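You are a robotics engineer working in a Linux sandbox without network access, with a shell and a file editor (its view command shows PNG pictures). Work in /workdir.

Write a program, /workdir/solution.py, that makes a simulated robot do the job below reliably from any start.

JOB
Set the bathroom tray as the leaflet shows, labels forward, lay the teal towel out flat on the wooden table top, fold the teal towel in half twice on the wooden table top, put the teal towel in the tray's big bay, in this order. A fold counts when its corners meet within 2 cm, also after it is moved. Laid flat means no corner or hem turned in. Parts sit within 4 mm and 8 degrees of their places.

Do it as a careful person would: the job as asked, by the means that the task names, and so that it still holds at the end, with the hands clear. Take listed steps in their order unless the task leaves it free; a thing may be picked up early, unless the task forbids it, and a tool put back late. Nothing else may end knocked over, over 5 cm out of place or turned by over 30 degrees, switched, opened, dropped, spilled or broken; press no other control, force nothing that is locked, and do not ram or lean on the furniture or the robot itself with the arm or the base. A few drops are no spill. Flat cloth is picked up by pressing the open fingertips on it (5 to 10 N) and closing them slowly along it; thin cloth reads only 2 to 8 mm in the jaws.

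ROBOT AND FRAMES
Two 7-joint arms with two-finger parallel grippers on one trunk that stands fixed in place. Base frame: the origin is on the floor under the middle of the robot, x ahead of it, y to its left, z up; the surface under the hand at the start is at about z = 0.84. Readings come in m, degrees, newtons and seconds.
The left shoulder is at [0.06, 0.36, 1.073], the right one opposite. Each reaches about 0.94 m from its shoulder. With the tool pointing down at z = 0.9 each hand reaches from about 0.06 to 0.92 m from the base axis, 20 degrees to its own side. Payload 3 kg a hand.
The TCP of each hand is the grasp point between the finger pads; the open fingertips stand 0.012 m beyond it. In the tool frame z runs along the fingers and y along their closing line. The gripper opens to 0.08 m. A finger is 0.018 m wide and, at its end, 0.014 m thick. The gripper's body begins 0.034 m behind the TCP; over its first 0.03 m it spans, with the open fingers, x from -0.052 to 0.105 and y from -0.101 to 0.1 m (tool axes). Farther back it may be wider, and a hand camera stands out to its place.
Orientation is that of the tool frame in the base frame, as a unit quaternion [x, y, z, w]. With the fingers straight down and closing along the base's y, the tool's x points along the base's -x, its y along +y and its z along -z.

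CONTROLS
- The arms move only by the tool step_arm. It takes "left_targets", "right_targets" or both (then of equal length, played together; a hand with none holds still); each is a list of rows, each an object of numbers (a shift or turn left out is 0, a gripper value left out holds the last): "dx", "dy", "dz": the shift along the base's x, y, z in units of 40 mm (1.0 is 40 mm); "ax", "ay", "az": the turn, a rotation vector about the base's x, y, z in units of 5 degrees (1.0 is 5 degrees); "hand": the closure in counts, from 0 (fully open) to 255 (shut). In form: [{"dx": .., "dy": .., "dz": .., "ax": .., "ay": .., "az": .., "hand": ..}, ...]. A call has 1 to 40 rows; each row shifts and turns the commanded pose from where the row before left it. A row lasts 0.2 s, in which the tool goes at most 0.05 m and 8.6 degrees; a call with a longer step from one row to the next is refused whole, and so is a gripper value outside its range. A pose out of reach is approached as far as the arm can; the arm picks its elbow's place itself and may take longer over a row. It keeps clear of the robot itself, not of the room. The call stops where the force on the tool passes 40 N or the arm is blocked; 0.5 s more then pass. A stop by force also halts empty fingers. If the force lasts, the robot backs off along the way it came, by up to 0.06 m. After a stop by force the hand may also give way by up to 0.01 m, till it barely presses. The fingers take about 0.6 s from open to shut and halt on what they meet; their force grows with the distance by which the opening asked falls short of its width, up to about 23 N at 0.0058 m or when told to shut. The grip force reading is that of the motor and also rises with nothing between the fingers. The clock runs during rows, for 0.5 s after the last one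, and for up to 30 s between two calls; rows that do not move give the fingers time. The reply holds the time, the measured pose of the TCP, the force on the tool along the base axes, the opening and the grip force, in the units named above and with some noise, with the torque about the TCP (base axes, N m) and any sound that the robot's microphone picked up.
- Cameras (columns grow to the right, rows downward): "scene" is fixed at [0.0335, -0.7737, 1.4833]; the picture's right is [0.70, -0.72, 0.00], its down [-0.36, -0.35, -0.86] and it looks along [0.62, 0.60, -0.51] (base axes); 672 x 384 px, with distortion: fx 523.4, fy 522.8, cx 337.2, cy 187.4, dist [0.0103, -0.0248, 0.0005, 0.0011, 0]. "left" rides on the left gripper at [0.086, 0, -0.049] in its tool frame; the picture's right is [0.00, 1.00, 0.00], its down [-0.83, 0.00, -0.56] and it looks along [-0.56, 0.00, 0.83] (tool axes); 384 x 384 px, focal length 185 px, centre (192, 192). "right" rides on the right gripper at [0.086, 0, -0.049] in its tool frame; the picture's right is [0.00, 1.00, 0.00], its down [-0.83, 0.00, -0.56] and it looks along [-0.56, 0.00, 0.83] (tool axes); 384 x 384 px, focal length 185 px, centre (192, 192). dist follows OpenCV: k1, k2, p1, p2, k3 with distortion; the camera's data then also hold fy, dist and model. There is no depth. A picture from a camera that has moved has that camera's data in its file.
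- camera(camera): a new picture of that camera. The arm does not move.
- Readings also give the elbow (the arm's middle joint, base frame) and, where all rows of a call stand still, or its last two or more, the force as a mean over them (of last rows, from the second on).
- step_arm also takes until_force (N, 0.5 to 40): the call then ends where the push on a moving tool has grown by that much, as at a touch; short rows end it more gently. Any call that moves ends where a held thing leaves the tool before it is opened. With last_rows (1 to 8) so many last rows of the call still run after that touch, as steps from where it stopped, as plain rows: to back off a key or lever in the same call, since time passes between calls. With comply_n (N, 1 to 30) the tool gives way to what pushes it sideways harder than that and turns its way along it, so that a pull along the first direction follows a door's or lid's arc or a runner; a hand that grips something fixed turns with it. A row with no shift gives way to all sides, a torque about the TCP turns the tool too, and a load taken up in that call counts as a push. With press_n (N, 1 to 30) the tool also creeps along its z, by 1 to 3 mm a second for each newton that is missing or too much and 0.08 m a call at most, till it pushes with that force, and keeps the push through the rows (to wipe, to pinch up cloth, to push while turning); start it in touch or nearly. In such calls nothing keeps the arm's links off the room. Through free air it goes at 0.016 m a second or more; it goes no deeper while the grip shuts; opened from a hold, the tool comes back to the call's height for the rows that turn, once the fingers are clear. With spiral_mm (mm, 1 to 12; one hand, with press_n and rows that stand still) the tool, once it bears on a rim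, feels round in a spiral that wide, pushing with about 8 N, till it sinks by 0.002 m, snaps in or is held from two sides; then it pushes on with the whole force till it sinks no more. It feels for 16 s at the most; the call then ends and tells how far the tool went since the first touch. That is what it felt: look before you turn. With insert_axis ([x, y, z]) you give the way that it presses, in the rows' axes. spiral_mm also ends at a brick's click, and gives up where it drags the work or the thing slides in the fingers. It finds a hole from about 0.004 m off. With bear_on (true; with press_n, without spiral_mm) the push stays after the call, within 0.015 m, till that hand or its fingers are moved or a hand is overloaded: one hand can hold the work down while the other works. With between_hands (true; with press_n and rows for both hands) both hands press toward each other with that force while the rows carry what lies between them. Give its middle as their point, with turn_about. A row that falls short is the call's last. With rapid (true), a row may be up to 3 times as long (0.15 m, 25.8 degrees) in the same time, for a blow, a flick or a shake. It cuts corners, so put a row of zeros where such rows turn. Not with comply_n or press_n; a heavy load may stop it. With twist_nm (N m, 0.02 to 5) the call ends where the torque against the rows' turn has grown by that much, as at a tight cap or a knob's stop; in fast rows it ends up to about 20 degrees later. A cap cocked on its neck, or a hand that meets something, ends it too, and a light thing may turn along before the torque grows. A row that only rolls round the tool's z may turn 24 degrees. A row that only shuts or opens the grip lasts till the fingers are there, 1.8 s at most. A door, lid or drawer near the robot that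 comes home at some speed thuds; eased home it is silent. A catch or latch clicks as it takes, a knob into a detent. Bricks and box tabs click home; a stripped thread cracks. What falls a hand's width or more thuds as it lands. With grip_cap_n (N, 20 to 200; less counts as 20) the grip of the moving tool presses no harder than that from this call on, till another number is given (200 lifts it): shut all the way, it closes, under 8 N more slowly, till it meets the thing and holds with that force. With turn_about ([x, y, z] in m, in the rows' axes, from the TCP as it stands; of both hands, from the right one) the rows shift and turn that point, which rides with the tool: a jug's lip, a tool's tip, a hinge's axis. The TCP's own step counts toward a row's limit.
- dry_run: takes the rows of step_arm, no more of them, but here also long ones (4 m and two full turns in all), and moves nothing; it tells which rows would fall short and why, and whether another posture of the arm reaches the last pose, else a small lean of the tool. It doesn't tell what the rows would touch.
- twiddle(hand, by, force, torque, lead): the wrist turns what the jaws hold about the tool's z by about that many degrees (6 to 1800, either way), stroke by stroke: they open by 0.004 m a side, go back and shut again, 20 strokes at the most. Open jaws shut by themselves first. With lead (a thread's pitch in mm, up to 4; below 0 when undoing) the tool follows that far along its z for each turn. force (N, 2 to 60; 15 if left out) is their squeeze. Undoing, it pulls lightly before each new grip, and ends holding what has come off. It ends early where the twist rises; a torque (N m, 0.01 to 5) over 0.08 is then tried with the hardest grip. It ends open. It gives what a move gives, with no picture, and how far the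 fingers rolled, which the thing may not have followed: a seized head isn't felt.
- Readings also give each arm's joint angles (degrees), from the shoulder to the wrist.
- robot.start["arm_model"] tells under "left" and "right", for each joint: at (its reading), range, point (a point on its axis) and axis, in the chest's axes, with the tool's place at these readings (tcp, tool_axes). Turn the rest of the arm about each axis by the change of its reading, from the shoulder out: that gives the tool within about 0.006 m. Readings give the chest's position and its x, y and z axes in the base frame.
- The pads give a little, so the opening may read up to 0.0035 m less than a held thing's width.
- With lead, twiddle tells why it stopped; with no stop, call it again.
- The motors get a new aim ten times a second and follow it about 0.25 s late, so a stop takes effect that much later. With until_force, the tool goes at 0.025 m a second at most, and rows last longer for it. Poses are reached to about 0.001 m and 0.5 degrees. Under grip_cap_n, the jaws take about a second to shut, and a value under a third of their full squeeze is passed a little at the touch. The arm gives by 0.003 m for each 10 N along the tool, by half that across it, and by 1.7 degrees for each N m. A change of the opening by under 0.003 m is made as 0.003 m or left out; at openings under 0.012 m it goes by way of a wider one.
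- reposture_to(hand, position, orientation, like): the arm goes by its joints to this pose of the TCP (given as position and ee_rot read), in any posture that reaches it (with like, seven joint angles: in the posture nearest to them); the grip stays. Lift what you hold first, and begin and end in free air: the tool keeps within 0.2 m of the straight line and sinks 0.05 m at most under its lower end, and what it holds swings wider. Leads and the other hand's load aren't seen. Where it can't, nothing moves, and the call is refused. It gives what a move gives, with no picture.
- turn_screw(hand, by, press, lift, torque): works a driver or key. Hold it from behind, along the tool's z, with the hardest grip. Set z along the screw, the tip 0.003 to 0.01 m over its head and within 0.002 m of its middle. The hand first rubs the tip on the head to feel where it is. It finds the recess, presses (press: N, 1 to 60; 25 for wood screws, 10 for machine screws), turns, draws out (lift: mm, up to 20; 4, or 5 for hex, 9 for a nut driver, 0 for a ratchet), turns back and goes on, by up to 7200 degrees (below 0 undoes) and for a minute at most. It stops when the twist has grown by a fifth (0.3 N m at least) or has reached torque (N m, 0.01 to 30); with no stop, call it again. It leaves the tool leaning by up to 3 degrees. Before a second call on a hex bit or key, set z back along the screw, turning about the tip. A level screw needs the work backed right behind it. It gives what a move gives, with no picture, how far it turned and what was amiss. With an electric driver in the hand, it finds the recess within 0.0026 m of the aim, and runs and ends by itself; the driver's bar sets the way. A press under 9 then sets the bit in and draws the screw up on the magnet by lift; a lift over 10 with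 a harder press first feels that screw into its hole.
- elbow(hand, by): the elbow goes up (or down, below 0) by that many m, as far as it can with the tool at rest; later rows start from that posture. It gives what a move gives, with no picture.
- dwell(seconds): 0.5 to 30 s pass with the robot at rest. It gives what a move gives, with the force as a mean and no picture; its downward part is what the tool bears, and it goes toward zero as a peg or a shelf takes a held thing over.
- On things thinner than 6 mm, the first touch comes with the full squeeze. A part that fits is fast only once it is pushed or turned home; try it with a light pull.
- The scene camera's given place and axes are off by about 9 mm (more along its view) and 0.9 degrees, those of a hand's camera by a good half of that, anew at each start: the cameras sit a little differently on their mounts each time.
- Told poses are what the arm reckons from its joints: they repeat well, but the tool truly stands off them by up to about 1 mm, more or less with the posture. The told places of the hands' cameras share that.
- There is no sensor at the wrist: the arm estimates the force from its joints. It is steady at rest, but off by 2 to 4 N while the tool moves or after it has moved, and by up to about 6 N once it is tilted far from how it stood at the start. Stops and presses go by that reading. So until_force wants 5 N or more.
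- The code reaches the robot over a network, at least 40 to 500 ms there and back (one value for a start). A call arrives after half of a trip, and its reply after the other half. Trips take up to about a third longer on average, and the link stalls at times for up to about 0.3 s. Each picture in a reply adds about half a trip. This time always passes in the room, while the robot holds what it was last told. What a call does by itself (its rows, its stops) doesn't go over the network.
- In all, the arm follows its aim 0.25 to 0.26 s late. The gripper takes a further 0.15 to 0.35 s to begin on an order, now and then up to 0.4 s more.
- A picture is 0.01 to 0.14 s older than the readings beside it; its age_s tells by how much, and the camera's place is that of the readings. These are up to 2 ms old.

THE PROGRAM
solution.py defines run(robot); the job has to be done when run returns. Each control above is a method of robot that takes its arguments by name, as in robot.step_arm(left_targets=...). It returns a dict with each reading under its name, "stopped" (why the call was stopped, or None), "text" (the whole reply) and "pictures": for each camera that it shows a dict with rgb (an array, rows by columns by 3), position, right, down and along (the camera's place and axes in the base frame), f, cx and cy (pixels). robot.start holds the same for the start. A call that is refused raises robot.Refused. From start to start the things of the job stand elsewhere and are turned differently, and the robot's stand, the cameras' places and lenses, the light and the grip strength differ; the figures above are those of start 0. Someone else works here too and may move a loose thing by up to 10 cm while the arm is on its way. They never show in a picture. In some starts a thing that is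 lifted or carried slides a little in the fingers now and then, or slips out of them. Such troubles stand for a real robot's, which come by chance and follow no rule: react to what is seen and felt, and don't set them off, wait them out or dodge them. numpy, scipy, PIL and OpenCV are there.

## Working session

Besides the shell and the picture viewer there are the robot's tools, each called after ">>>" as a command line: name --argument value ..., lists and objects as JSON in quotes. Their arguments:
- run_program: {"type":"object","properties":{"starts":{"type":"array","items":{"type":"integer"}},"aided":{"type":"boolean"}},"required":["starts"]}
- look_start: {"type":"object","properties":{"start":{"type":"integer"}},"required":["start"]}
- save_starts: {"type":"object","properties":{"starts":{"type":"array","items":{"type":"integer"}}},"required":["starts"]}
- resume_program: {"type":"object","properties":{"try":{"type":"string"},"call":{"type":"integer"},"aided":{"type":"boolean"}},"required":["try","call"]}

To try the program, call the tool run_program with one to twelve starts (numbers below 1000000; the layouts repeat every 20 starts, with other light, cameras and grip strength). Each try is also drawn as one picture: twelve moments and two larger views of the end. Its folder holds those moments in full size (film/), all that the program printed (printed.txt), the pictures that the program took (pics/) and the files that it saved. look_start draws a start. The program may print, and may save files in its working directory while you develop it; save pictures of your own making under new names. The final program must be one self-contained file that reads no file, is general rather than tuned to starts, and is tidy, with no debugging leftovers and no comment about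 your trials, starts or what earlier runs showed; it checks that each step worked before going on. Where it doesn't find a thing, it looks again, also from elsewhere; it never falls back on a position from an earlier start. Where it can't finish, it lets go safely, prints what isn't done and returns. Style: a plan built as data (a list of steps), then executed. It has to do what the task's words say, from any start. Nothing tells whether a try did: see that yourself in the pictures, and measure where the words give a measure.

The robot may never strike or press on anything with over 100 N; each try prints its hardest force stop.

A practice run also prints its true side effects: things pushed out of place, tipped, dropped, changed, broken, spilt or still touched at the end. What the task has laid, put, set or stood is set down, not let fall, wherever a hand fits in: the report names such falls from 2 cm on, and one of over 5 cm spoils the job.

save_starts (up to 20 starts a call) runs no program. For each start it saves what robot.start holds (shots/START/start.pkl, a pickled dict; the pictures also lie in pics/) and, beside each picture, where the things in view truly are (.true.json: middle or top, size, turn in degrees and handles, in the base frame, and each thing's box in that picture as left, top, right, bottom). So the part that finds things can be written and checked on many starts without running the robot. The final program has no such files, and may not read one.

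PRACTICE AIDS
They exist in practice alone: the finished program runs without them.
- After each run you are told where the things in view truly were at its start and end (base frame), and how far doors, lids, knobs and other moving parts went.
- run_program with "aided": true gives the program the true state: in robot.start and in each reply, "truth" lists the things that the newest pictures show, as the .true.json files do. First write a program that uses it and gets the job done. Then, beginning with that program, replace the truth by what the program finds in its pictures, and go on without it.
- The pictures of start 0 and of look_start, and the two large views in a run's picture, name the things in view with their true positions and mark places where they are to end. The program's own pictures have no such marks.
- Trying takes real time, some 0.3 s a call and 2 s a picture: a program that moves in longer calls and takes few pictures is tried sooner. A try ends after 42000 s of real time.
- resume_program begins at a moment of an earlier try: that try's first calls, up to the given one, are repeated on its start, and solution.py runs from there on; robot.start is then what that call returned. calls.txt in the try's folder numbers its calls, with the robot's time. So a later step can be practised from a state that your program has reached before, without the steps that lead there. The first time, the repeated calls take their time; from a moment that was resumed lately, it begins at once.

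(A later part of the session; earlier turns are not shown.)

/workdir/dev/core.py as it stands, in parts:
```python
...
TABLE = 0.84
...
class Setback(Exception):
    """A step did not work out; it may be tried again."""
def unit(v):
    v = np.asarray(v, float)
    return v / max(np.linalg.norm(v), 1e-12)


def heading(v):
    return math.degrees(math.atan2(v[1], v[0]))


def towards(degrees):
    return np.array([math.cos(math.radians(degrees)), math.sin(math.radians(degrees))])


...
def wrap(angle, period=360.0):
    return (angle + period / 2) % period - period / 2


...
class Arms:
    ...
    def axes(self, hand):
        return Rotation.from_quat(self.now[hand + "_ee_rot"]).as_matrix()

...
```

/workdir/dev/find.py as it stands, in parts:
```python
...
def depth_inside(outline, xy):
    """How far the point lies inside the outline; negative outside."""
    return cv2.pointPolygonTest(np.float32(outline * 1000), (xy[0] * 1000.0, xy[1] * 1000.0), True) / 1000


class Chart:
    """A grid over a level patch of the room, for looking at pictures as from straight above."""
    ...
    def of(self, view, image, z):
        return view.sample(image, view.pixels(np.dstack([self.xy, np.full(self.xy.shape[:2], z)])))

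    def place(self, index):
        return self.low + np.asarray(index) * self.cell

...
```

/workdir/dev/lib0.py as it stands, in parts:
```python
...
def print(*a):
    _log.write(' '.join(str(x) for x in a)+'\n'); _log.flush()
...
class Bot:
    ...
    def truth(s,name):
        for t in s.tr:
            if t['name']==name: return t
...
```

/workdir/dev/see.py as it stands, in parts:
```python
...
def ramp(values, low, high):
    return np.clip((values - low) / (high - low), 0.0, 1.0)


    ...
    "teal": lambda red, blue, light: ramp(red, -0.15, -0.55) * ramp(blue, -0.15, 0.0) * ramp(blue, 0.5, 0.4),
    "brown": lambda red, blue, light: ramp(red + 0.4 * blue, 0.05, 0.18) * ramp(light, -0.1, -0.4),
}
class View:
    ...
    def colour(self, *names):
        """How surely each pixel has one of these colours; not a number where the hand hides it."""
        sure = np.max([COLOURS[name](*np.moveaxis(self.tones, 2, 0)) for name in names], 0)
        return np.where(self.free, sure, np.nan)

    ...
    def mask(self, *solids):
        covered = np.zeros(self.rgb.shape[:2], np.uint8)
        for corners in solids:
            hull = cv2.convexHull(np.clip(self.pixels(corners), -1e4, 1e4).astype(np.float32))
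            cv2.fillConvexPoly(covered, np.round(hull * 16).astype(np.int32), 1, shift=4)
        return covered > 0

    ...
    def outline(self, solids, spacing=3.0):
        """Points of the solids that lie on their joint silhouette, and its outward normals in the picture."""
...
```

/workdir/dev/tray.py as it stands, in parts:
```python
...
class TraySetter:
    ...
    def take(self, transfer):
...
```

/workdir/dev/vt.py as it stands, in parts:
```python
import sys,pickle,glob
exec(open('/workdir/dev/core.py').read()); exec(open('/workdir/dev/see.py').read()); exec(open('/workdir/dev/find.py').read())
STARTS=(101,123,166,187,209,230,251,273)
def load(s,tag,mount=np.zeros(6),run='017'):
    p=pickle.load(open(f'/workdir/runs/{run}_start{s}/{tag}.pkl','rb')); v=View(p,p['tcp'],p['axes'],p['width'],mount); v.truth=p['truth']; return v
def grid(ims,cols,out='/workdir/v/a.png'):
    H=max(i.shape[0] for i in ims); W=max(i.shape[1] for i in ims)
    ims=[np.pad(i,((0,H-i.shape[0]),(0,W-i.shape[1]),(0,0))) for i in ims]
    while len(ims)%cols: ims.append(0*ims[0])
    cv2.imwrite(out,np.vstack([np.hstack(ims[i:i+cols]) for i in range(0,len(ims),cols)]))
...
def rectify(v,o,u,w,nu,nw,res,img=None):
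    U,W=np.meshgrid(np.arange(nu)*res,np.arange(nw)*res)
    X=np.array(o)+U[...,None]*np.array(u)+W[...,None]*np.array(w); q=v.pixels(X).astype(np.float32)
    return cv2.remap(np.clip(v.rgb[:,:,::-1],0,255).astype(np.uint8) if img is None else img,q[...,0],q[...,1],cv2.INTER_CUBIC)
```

View /workdir/v/a.png

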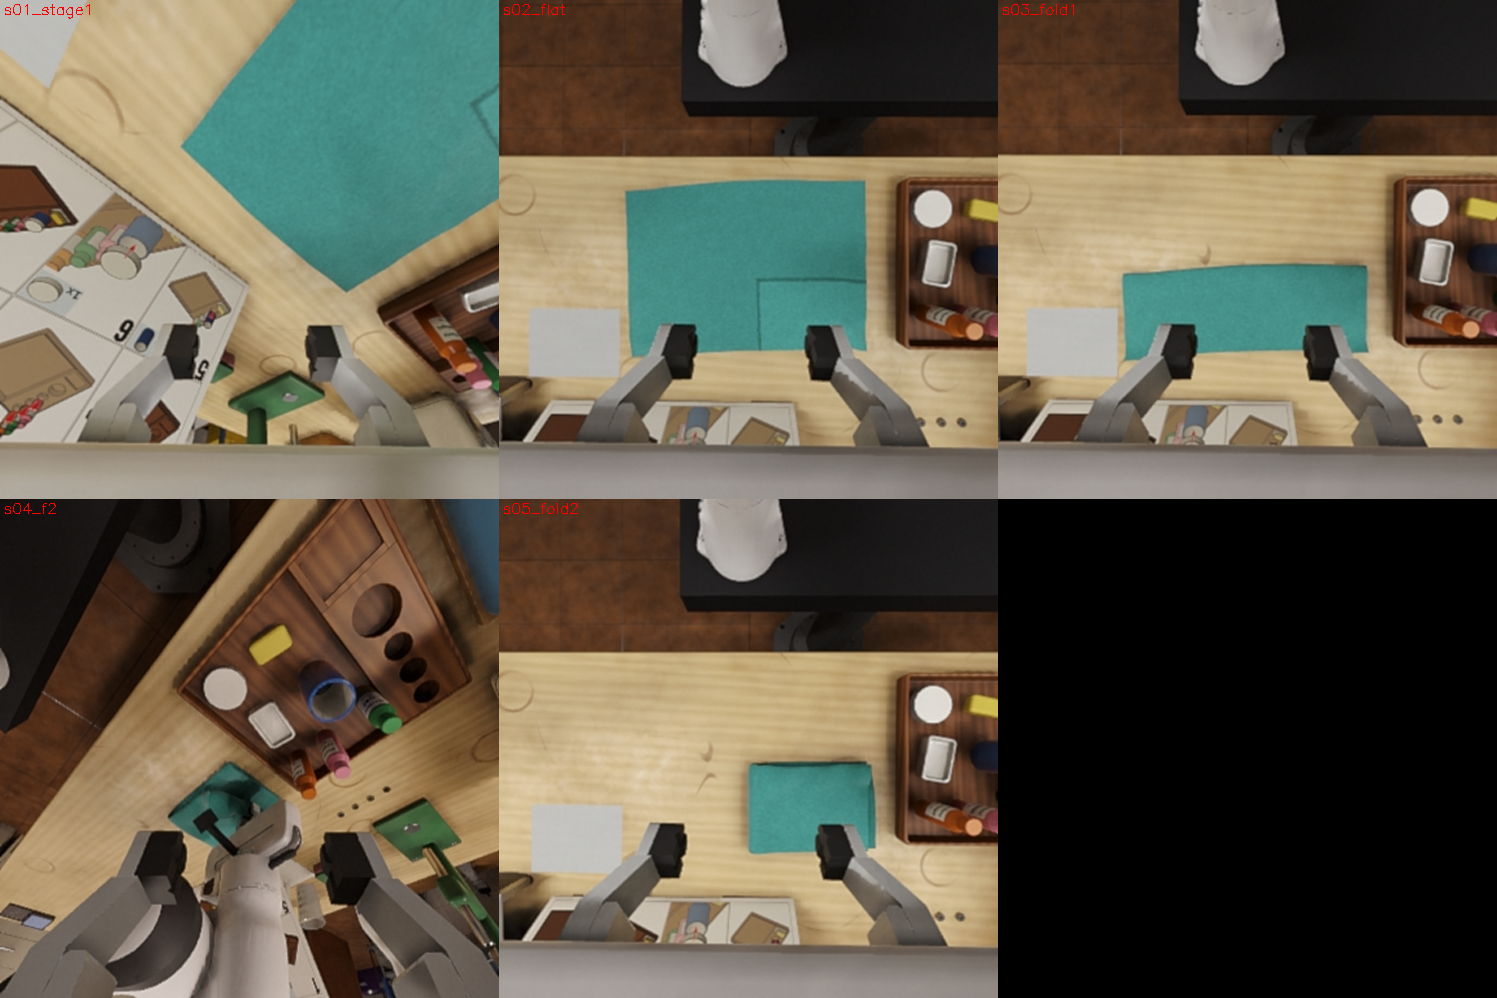

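```bash
cd /workdir; cat > /tmp/h.py <<'E'
exec(open('/workdir/dev/vt.py').read())
ims=[]
for s,tag in ((101,'R0'),(101,'R3'),(166,'R0'),(209,'R3')):
    v=load(s,tag); t=[t for t in v.truth if t['name']=='teal towel'][0]; C=np.array(t['own_corners'])
    print(s,tag,v.origin.round(3),v.axes[:,2].round(2),C.round(3).tolist())
    c=np.array(t['centre']); im=rectify(v,[c[0]+0.2,c[1]+0.22,0.846],[0,-1,0],[-1,0,0],560,540,0.0008)
    for q in C: cv2.circle(im,(int((c[1]+.22-q[1])/.0008),int((c[0]+.2-q[0])/.0008)),3,(0,0,255),-1)
    ims.append(im)
grid(ims,2)
E
python3 /tmp/h.py
```

```text
Traceback (most recent call last):
  File "/tmp/h.py", line 4, in <module>
    v=load(s,tag); t=[t for t in v.truth if t['name']=='teal towel'][0]; C=np.array(t['own_corners'])
                                            ~^^^^^^^^
TypeError: string indices must be integers, not 'str'
```

View /workdir/v/a.png

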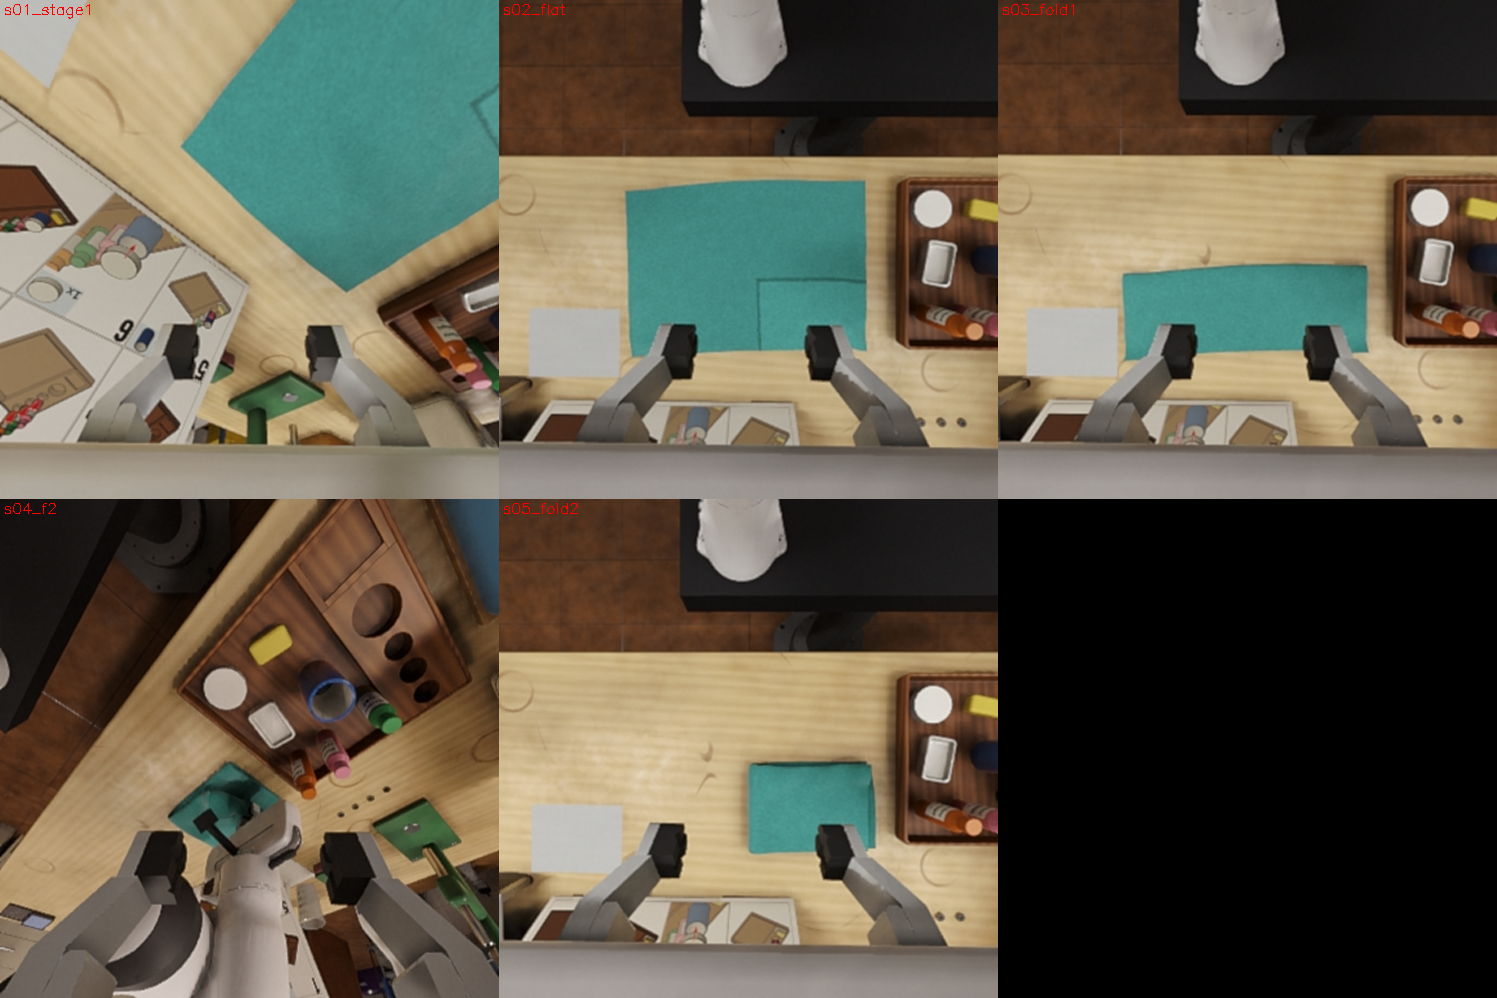

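```bash
cd /workdir; sed -i "s/t=\[t for t in v.truth if t\['name'\]=='teal towel'\]\[0\]/t=v.truth['teal towel']/; s/560,540,0.0008/400,380,0.0011/; s/\.0008/.0011/g" /tmp/h.py; python3 /tmp/h.py
```

```text
101 R0 [ 0.385 -0.35   1.245] [ 0.25 -0.   -0.97] [[0.541, -0.298, 0.843], [0.467, -0.372, 0.843], [0.289, -0.352, 0.843], [0.469, -0.549, 0.843]]
101 R3 [ 0.456 -0.35   1.238] [ 0. -0. -1.] [[0.541, -0.298, 0.843], [0.467, -0.372, 0.843], [0.289, -0.352, 0.843], [0.469, -0.549, 0.843]]
166 R0 [ 0.384 -0.35   1.245] [ 0.25  0.   -0.97] [[0.591, -0.248, 0.843], [0.517, -0.322, 0.843], [0.339, -0.302, 0.843], [0.519, -0.499, 0.843]]
209 R3 [ 0.455 -0.351  1.238] [ 0.  0. -1.] [[0.641, -0.248, 0.843], [0.567, -0.322, 0.843], [0.389, -0.302, 0.843], [0.569, -0.499, 0.843]]
```

View /workdir/v/a.png

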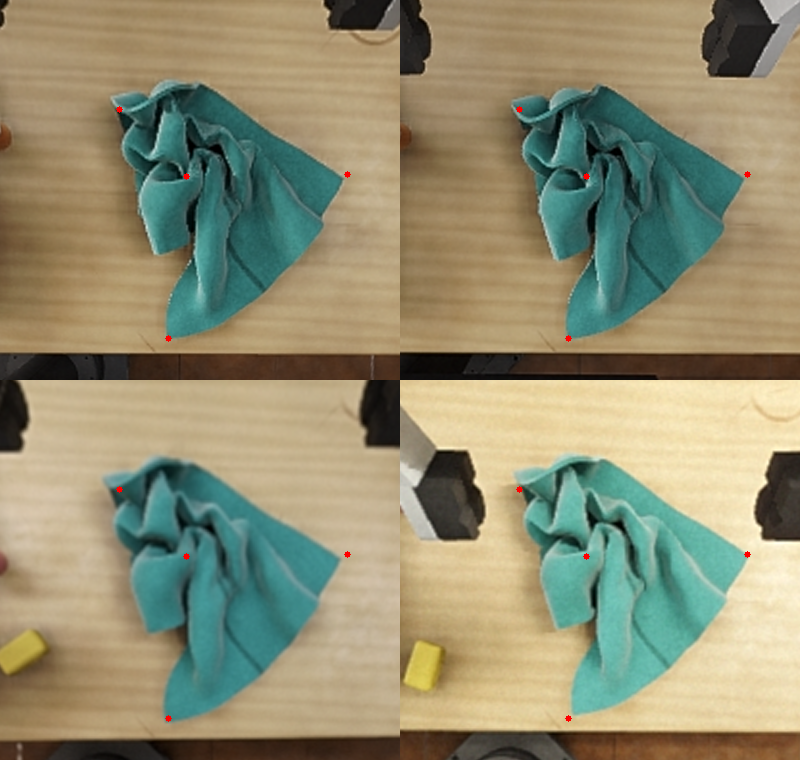

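```bash
cd /workdir; cat > dev/cloth.py <<'E'


TOWEL_LENGTH, TOWEL_WIDTH, PLY = 0.412, 0.29, 0.0055
OUTLINE_STEP = 0.002


@dataclass
class Corner:
    """A tip of the towel's outline; its flaw tells how little it looks like a flat corner of the cloth."""
    xy: np.ndarray
    ahead: np.ndarray
    behind: np.ndarray
    index: int
    flaw: float


class Cloth:
    """The towel and the table round it, as one view shows them from above."""

    def __init__(self, view, chart, z):
        self.chart = chart
        teal = chart.of(view, view.colour("teal"), z)
        self.seen = np.isfinite(teal)
        self.wood = chart.of(view, view.colour("wood"), TABLE) > 0.5
        self.light = chart.of(view, view.tones[..., 2], z)
        patches = cv2.morphologyEx(np.uint8(teal > 0.5), cv2.MORPH_CLOSE, np.ones((5, 5)))
        contours = cv2.findContours(patches, cv2.RETR_EXTERNAL, cv2.CHAIN_APPROX_NONE)[0]
        contour = max(contours, key=cv2.contourArea, default=None)
        self.area = 0.0 if contour is None else cv2.contourArea(contour) * chart.cell ** 2
        if self.area < 0.0015:
            raise Setback("the towel was not found")
        ring = ndimage.gaussian_filter1d(chart.place(contour[:, 0, ::-1]), 1.5, axis=0, mode="wrap")
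        run = np.cumsum(np.linalg.norm(ring - np.roll(ring, 1, 0), axis=1))
        self.outline = np.array([np.interp(np.arange(0.0, run[-1], OUTLINE_STEP), run, axis, period=run[-1]) for axis in ring.T]).T
        self.inside = chart.mask(self.outline)

    @property
    def middle(self):
        return self.chart.xy[self.inside].mean(0)

    @property
    def is_whole(self):
        """Whether all of the outline was in sight."""
        return not np.any(ndimage.binary_dilation(self.inside, iterations=3) & ~self.seen)

    def near(self, xy, radius):
        return np.linalg.norm(self.chart.xy - xy, axis=2) < radius

    def is_bare(self, xy, radius):
        return self.wood[self.near(xy, radius)].mean() > 0.97

    def table_front(self):
        """The x of the table's front edge."""
        top = (self.wood | self.inside).sum(1) / np.maximum(self.seen.sum(1), 1)
        return self.chart.place((np.argmax(top > 0.5), 0))[0]

    def corner_at(self, index):
        middles, ways, crook = [], [], 0.0
        for sense in (1, -1):
            side = self.outline.take(index + sense * np.arange(4, 21), 0, mode="wrap")
            middles.append(side.mean(0))
            _, spread, axes = np.linalg.svd(side - middles[-1])
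            ways.append(axes[0] * np.sign(axes[0] @ (side[-1] - side[0])))
            crook += spread[1] / math.sqrt(len(side))
        tip = self.outline[index]
        angle = wrap(heading(ways[1]) - heading(ways[0]))
        if 40.0 < angle < 140.0:
            tip = middles[0] + ways[0] * np.linalg.solve(np.c_[ways[0], -ways[1]], middles[1] - middles[0])[0]
        patch = self.near(tip + 0.025 * unit(ways[0] + ways[1]), 0.013) & self.seen
        shading = self.light[patch].std() if patch.any() else 1.0
        flaw = abs(angle - 90.0) / 35 + crook / 0.004 + np.linalg.norm(tip - self.outline[index]) / 0.012 + shading / 0.12
        return Corner(tip, ways[0], ways[1], index, flaw)

    def corners(self):
        """The tips of the outline that are in sight, the likeliest corners first."""
        ahead, behind = (np.roll(self.outline, k, 0) - self.outline for k in (-12, 12))
        bulge = np.sum(ahead[:, ::-1] * [-1, 1] * behind, 1) > 0
        sharp = np.where(bulge, -np.linalg.norm(ahead - behind, axis=1), -1.0)
        tips = np.flatnonzero((sharp == ndimage.maximum_filter1d(sharp, 25, mode="wrap")) & (sharp > -0.043))
        found = [self.corner_at(index) for index in tips if self.seen[self.near(self.outline[index], 0.008)].all()]
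        return sorted(found, key=lambda corner: corner.flaw)

    def hems(self):
        """Pairs of corners with a hem of the towel between them, the likeliest first, and the length of that hem."""
        found = []
        for first, second in itertools.permutations(self.corners(), 2):
            run = (second.index - first.index) % len(self.outline) * OUTLINE_STEP
            chord = np.linalg.norm(second.xy - first.xy)
            length = TOWEL_WIDTH if chord < TOWEL_WIDTH + 0.025 else TOWEL_LENGTH
            flaw = first.flaw + second.flaw + (run - chord) / 0.04 + abs(length - chord) / 0.04
            found.append((flaw, first, second, length))
        return [hem[1:] for hem in sorted(found, key=lambda hem: hem[0]) if hem[0] < 6.0]

    def quad(self):
        """The corners of a four-sided outline: near left, near right, far right and far left."""
        turn = wrap(cv2.minAreaRect(np.float32(self.outline * 1000))[2], 90.0)
        return [self.corner_at(int(np.argmax(self.outline @ towards(turn + angle)))) for angle in (135, 225, 315, 45)]

    def is_flat(self):
        """Whether the towel shows its full size, with no corner or hem turned in."""
        corners = self.quad()
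        tips = np.array([corner.xy for corner in corners])
        sides = np.sort(np.linalg.norm(tips - np.roll(tips, 1, 0), axis=1))
        short = np.repeat([TOWEL_WIDTH, TOWEL_LENGTH], 2) - sides
        bow = max(abs(depth_inside(tips, xy)) for xy in self.outline)
        square = all(abs(corner.ahead @ corner.behind) < 0.35 for corner in corners)
        return square and np.abs(short).max() < 0.016 and bow < 0.014 and self.area > 0.94 * TOWEL_LENGTH * TOWEL_WIDTH
E
python3 - <<'E'
s=open('/workdir/dev/see.py').read()
s=s.replace('''    "brown": lambda''','''    "wood": lambda red, blue, light: ramp(abs(red), 0.14, 0.08) * ramp(blue, 0.16, 0.1) * ramp(blue, -0.4, -0.3) * ramp(light, -1.1, -0.8),
    "brown": lambda''')
open('/workdir/dev/see.py','w').write(s)
E
cat > dev/t_heap.py <<'E'
exec(open('/workdir/dev/vt.py').read()); exec(open('/workdir/dev/cloth.py').read())
mm=lambda c:'('+' '.join('%d'%round(1000*x) for x in c)+')'
ims=[]
for s in STARTS:
  for tag in ('R3',):
    v=load(s,tag); C=np.array(v.truth['teal towel']['own_corners'])[:,:2]; xf=C[2,0]-0.009; yt=C[2,1]+0.212
    ch=Chart((xf-0.15,yt-0.65),(xf+0.45,yt+0.05),0.0015); c=Cloth(v,ch,TABLE+0.004)
    H=c.hems()
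    print(s,'front %.0f'%((c.table_front()-xf)*1e3),c.is_whole,c.is_flat(),[(mm(k.xy-C[2]),round(k.flaw,1)) for k in c.corners()[:5]],[(mm(a.xy-C[2]),mm(b.xy-C[3]),l) for a,b,l in H[:2]])
    im=np.uint8(np.nan_to_num(ch.of(v,v.rgb,TABLE))[:,:,::-1]).copy(); im[~c.wood&~c.inside]//=2; im[c.inside&~ndimage.binary_erosion(c.inside)]=(0,0,255); ims.append(cv2.resize(im[::-1,::-1],None,fx=.7,fy=.7))
grid(ims,4)
E
python3 dev/t_heap.py
```

```text
101 front -9 True False [('(175 -194)', np.float64(0.6)), ('(84 11)', np.float64(1.6)), ('(-2 4)', np.float64(1.7)), ('(273 67)', np.float64(4.5)), ('(268 9)', np.float64(8.3))] [('(-2 4)', '(-5 3)', 0.29), ('(175 -194)', '(93 264)', 0.29)]
123 front -8 True False [('(173 -190)', np.float64(0.5)), ('(91 12)', np.float64(0.8)), ('(-1 3)', np.float64(1.6)), ('(264 58)', np.float64(4.1))] [('(-1 3)', '(-7 7)', 0.29), ('(173 -190)', '(84 255)', 0.29)]
166 front -14 True False [('(176 -191)', np.float64(0.5)), ('(88 22)', np.float64(0.8)), ('(-6 6)', np.float64(1.3)), ('(265 74)', np.float64(3.5)), ('(203 58)', np.float64(3.9))] [('(-6 6)', '(-4 6)', 0.29), ('(176 -191)', '(85 271)', 0.29)]
187 front -10 False False [('(-4 -8)', np.float64(1.2)), ('(95 0)', np.float64(1.5)), ('(183 -208)', np.float64(2.3)), ('(269 52)', np.float64(5.6))] [('(-4 -8)', '(3 -11)', 0.29)]
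209 front -6 True False [('(100 12)', np.float64(0.5)), ('(3 -3)', np.float64(1.3)), ('(269 51)', np.float64(2.0))] [('(269 51)', '(-177 194)', 0.29), ('(269 51)', '(-80 209)', 0.29)]
230 front -15 False False [('(173 -193)', np.float64(0.5)), ('(87 27)', np.float64(1.2)), ('(-7 4)', np.float64(1.5)), ('(222 77)', np.float64(3.9))] [('(-7 4)', '(-7 4)', 0.29), ('(173 -193)', '(42 274)', 0.29)]
251 front -9 True False [('(177 -194)', np.float64(0.6)), ('(91 12)', np.float64(0.8)), ('(-1 2)', np.float64(1.3)), ('(270 60)', np.float64(4.2))] [('(-1 2)', '(-3 3)', 0.29), ('(177 -194)', '(90 257)', 0.29)]
273 front -6 True False [('(179 -191)', np.float64(0.5)), ('(95 23)', np.float64(0.8)), ('(1 10)', np.float64(1.5)), ('(271 69)', np.float64(3.4))] [('(1 10)', '(-1 6)', 0.29), ('(179 -191)', '(91 266)', 0.29)]
```

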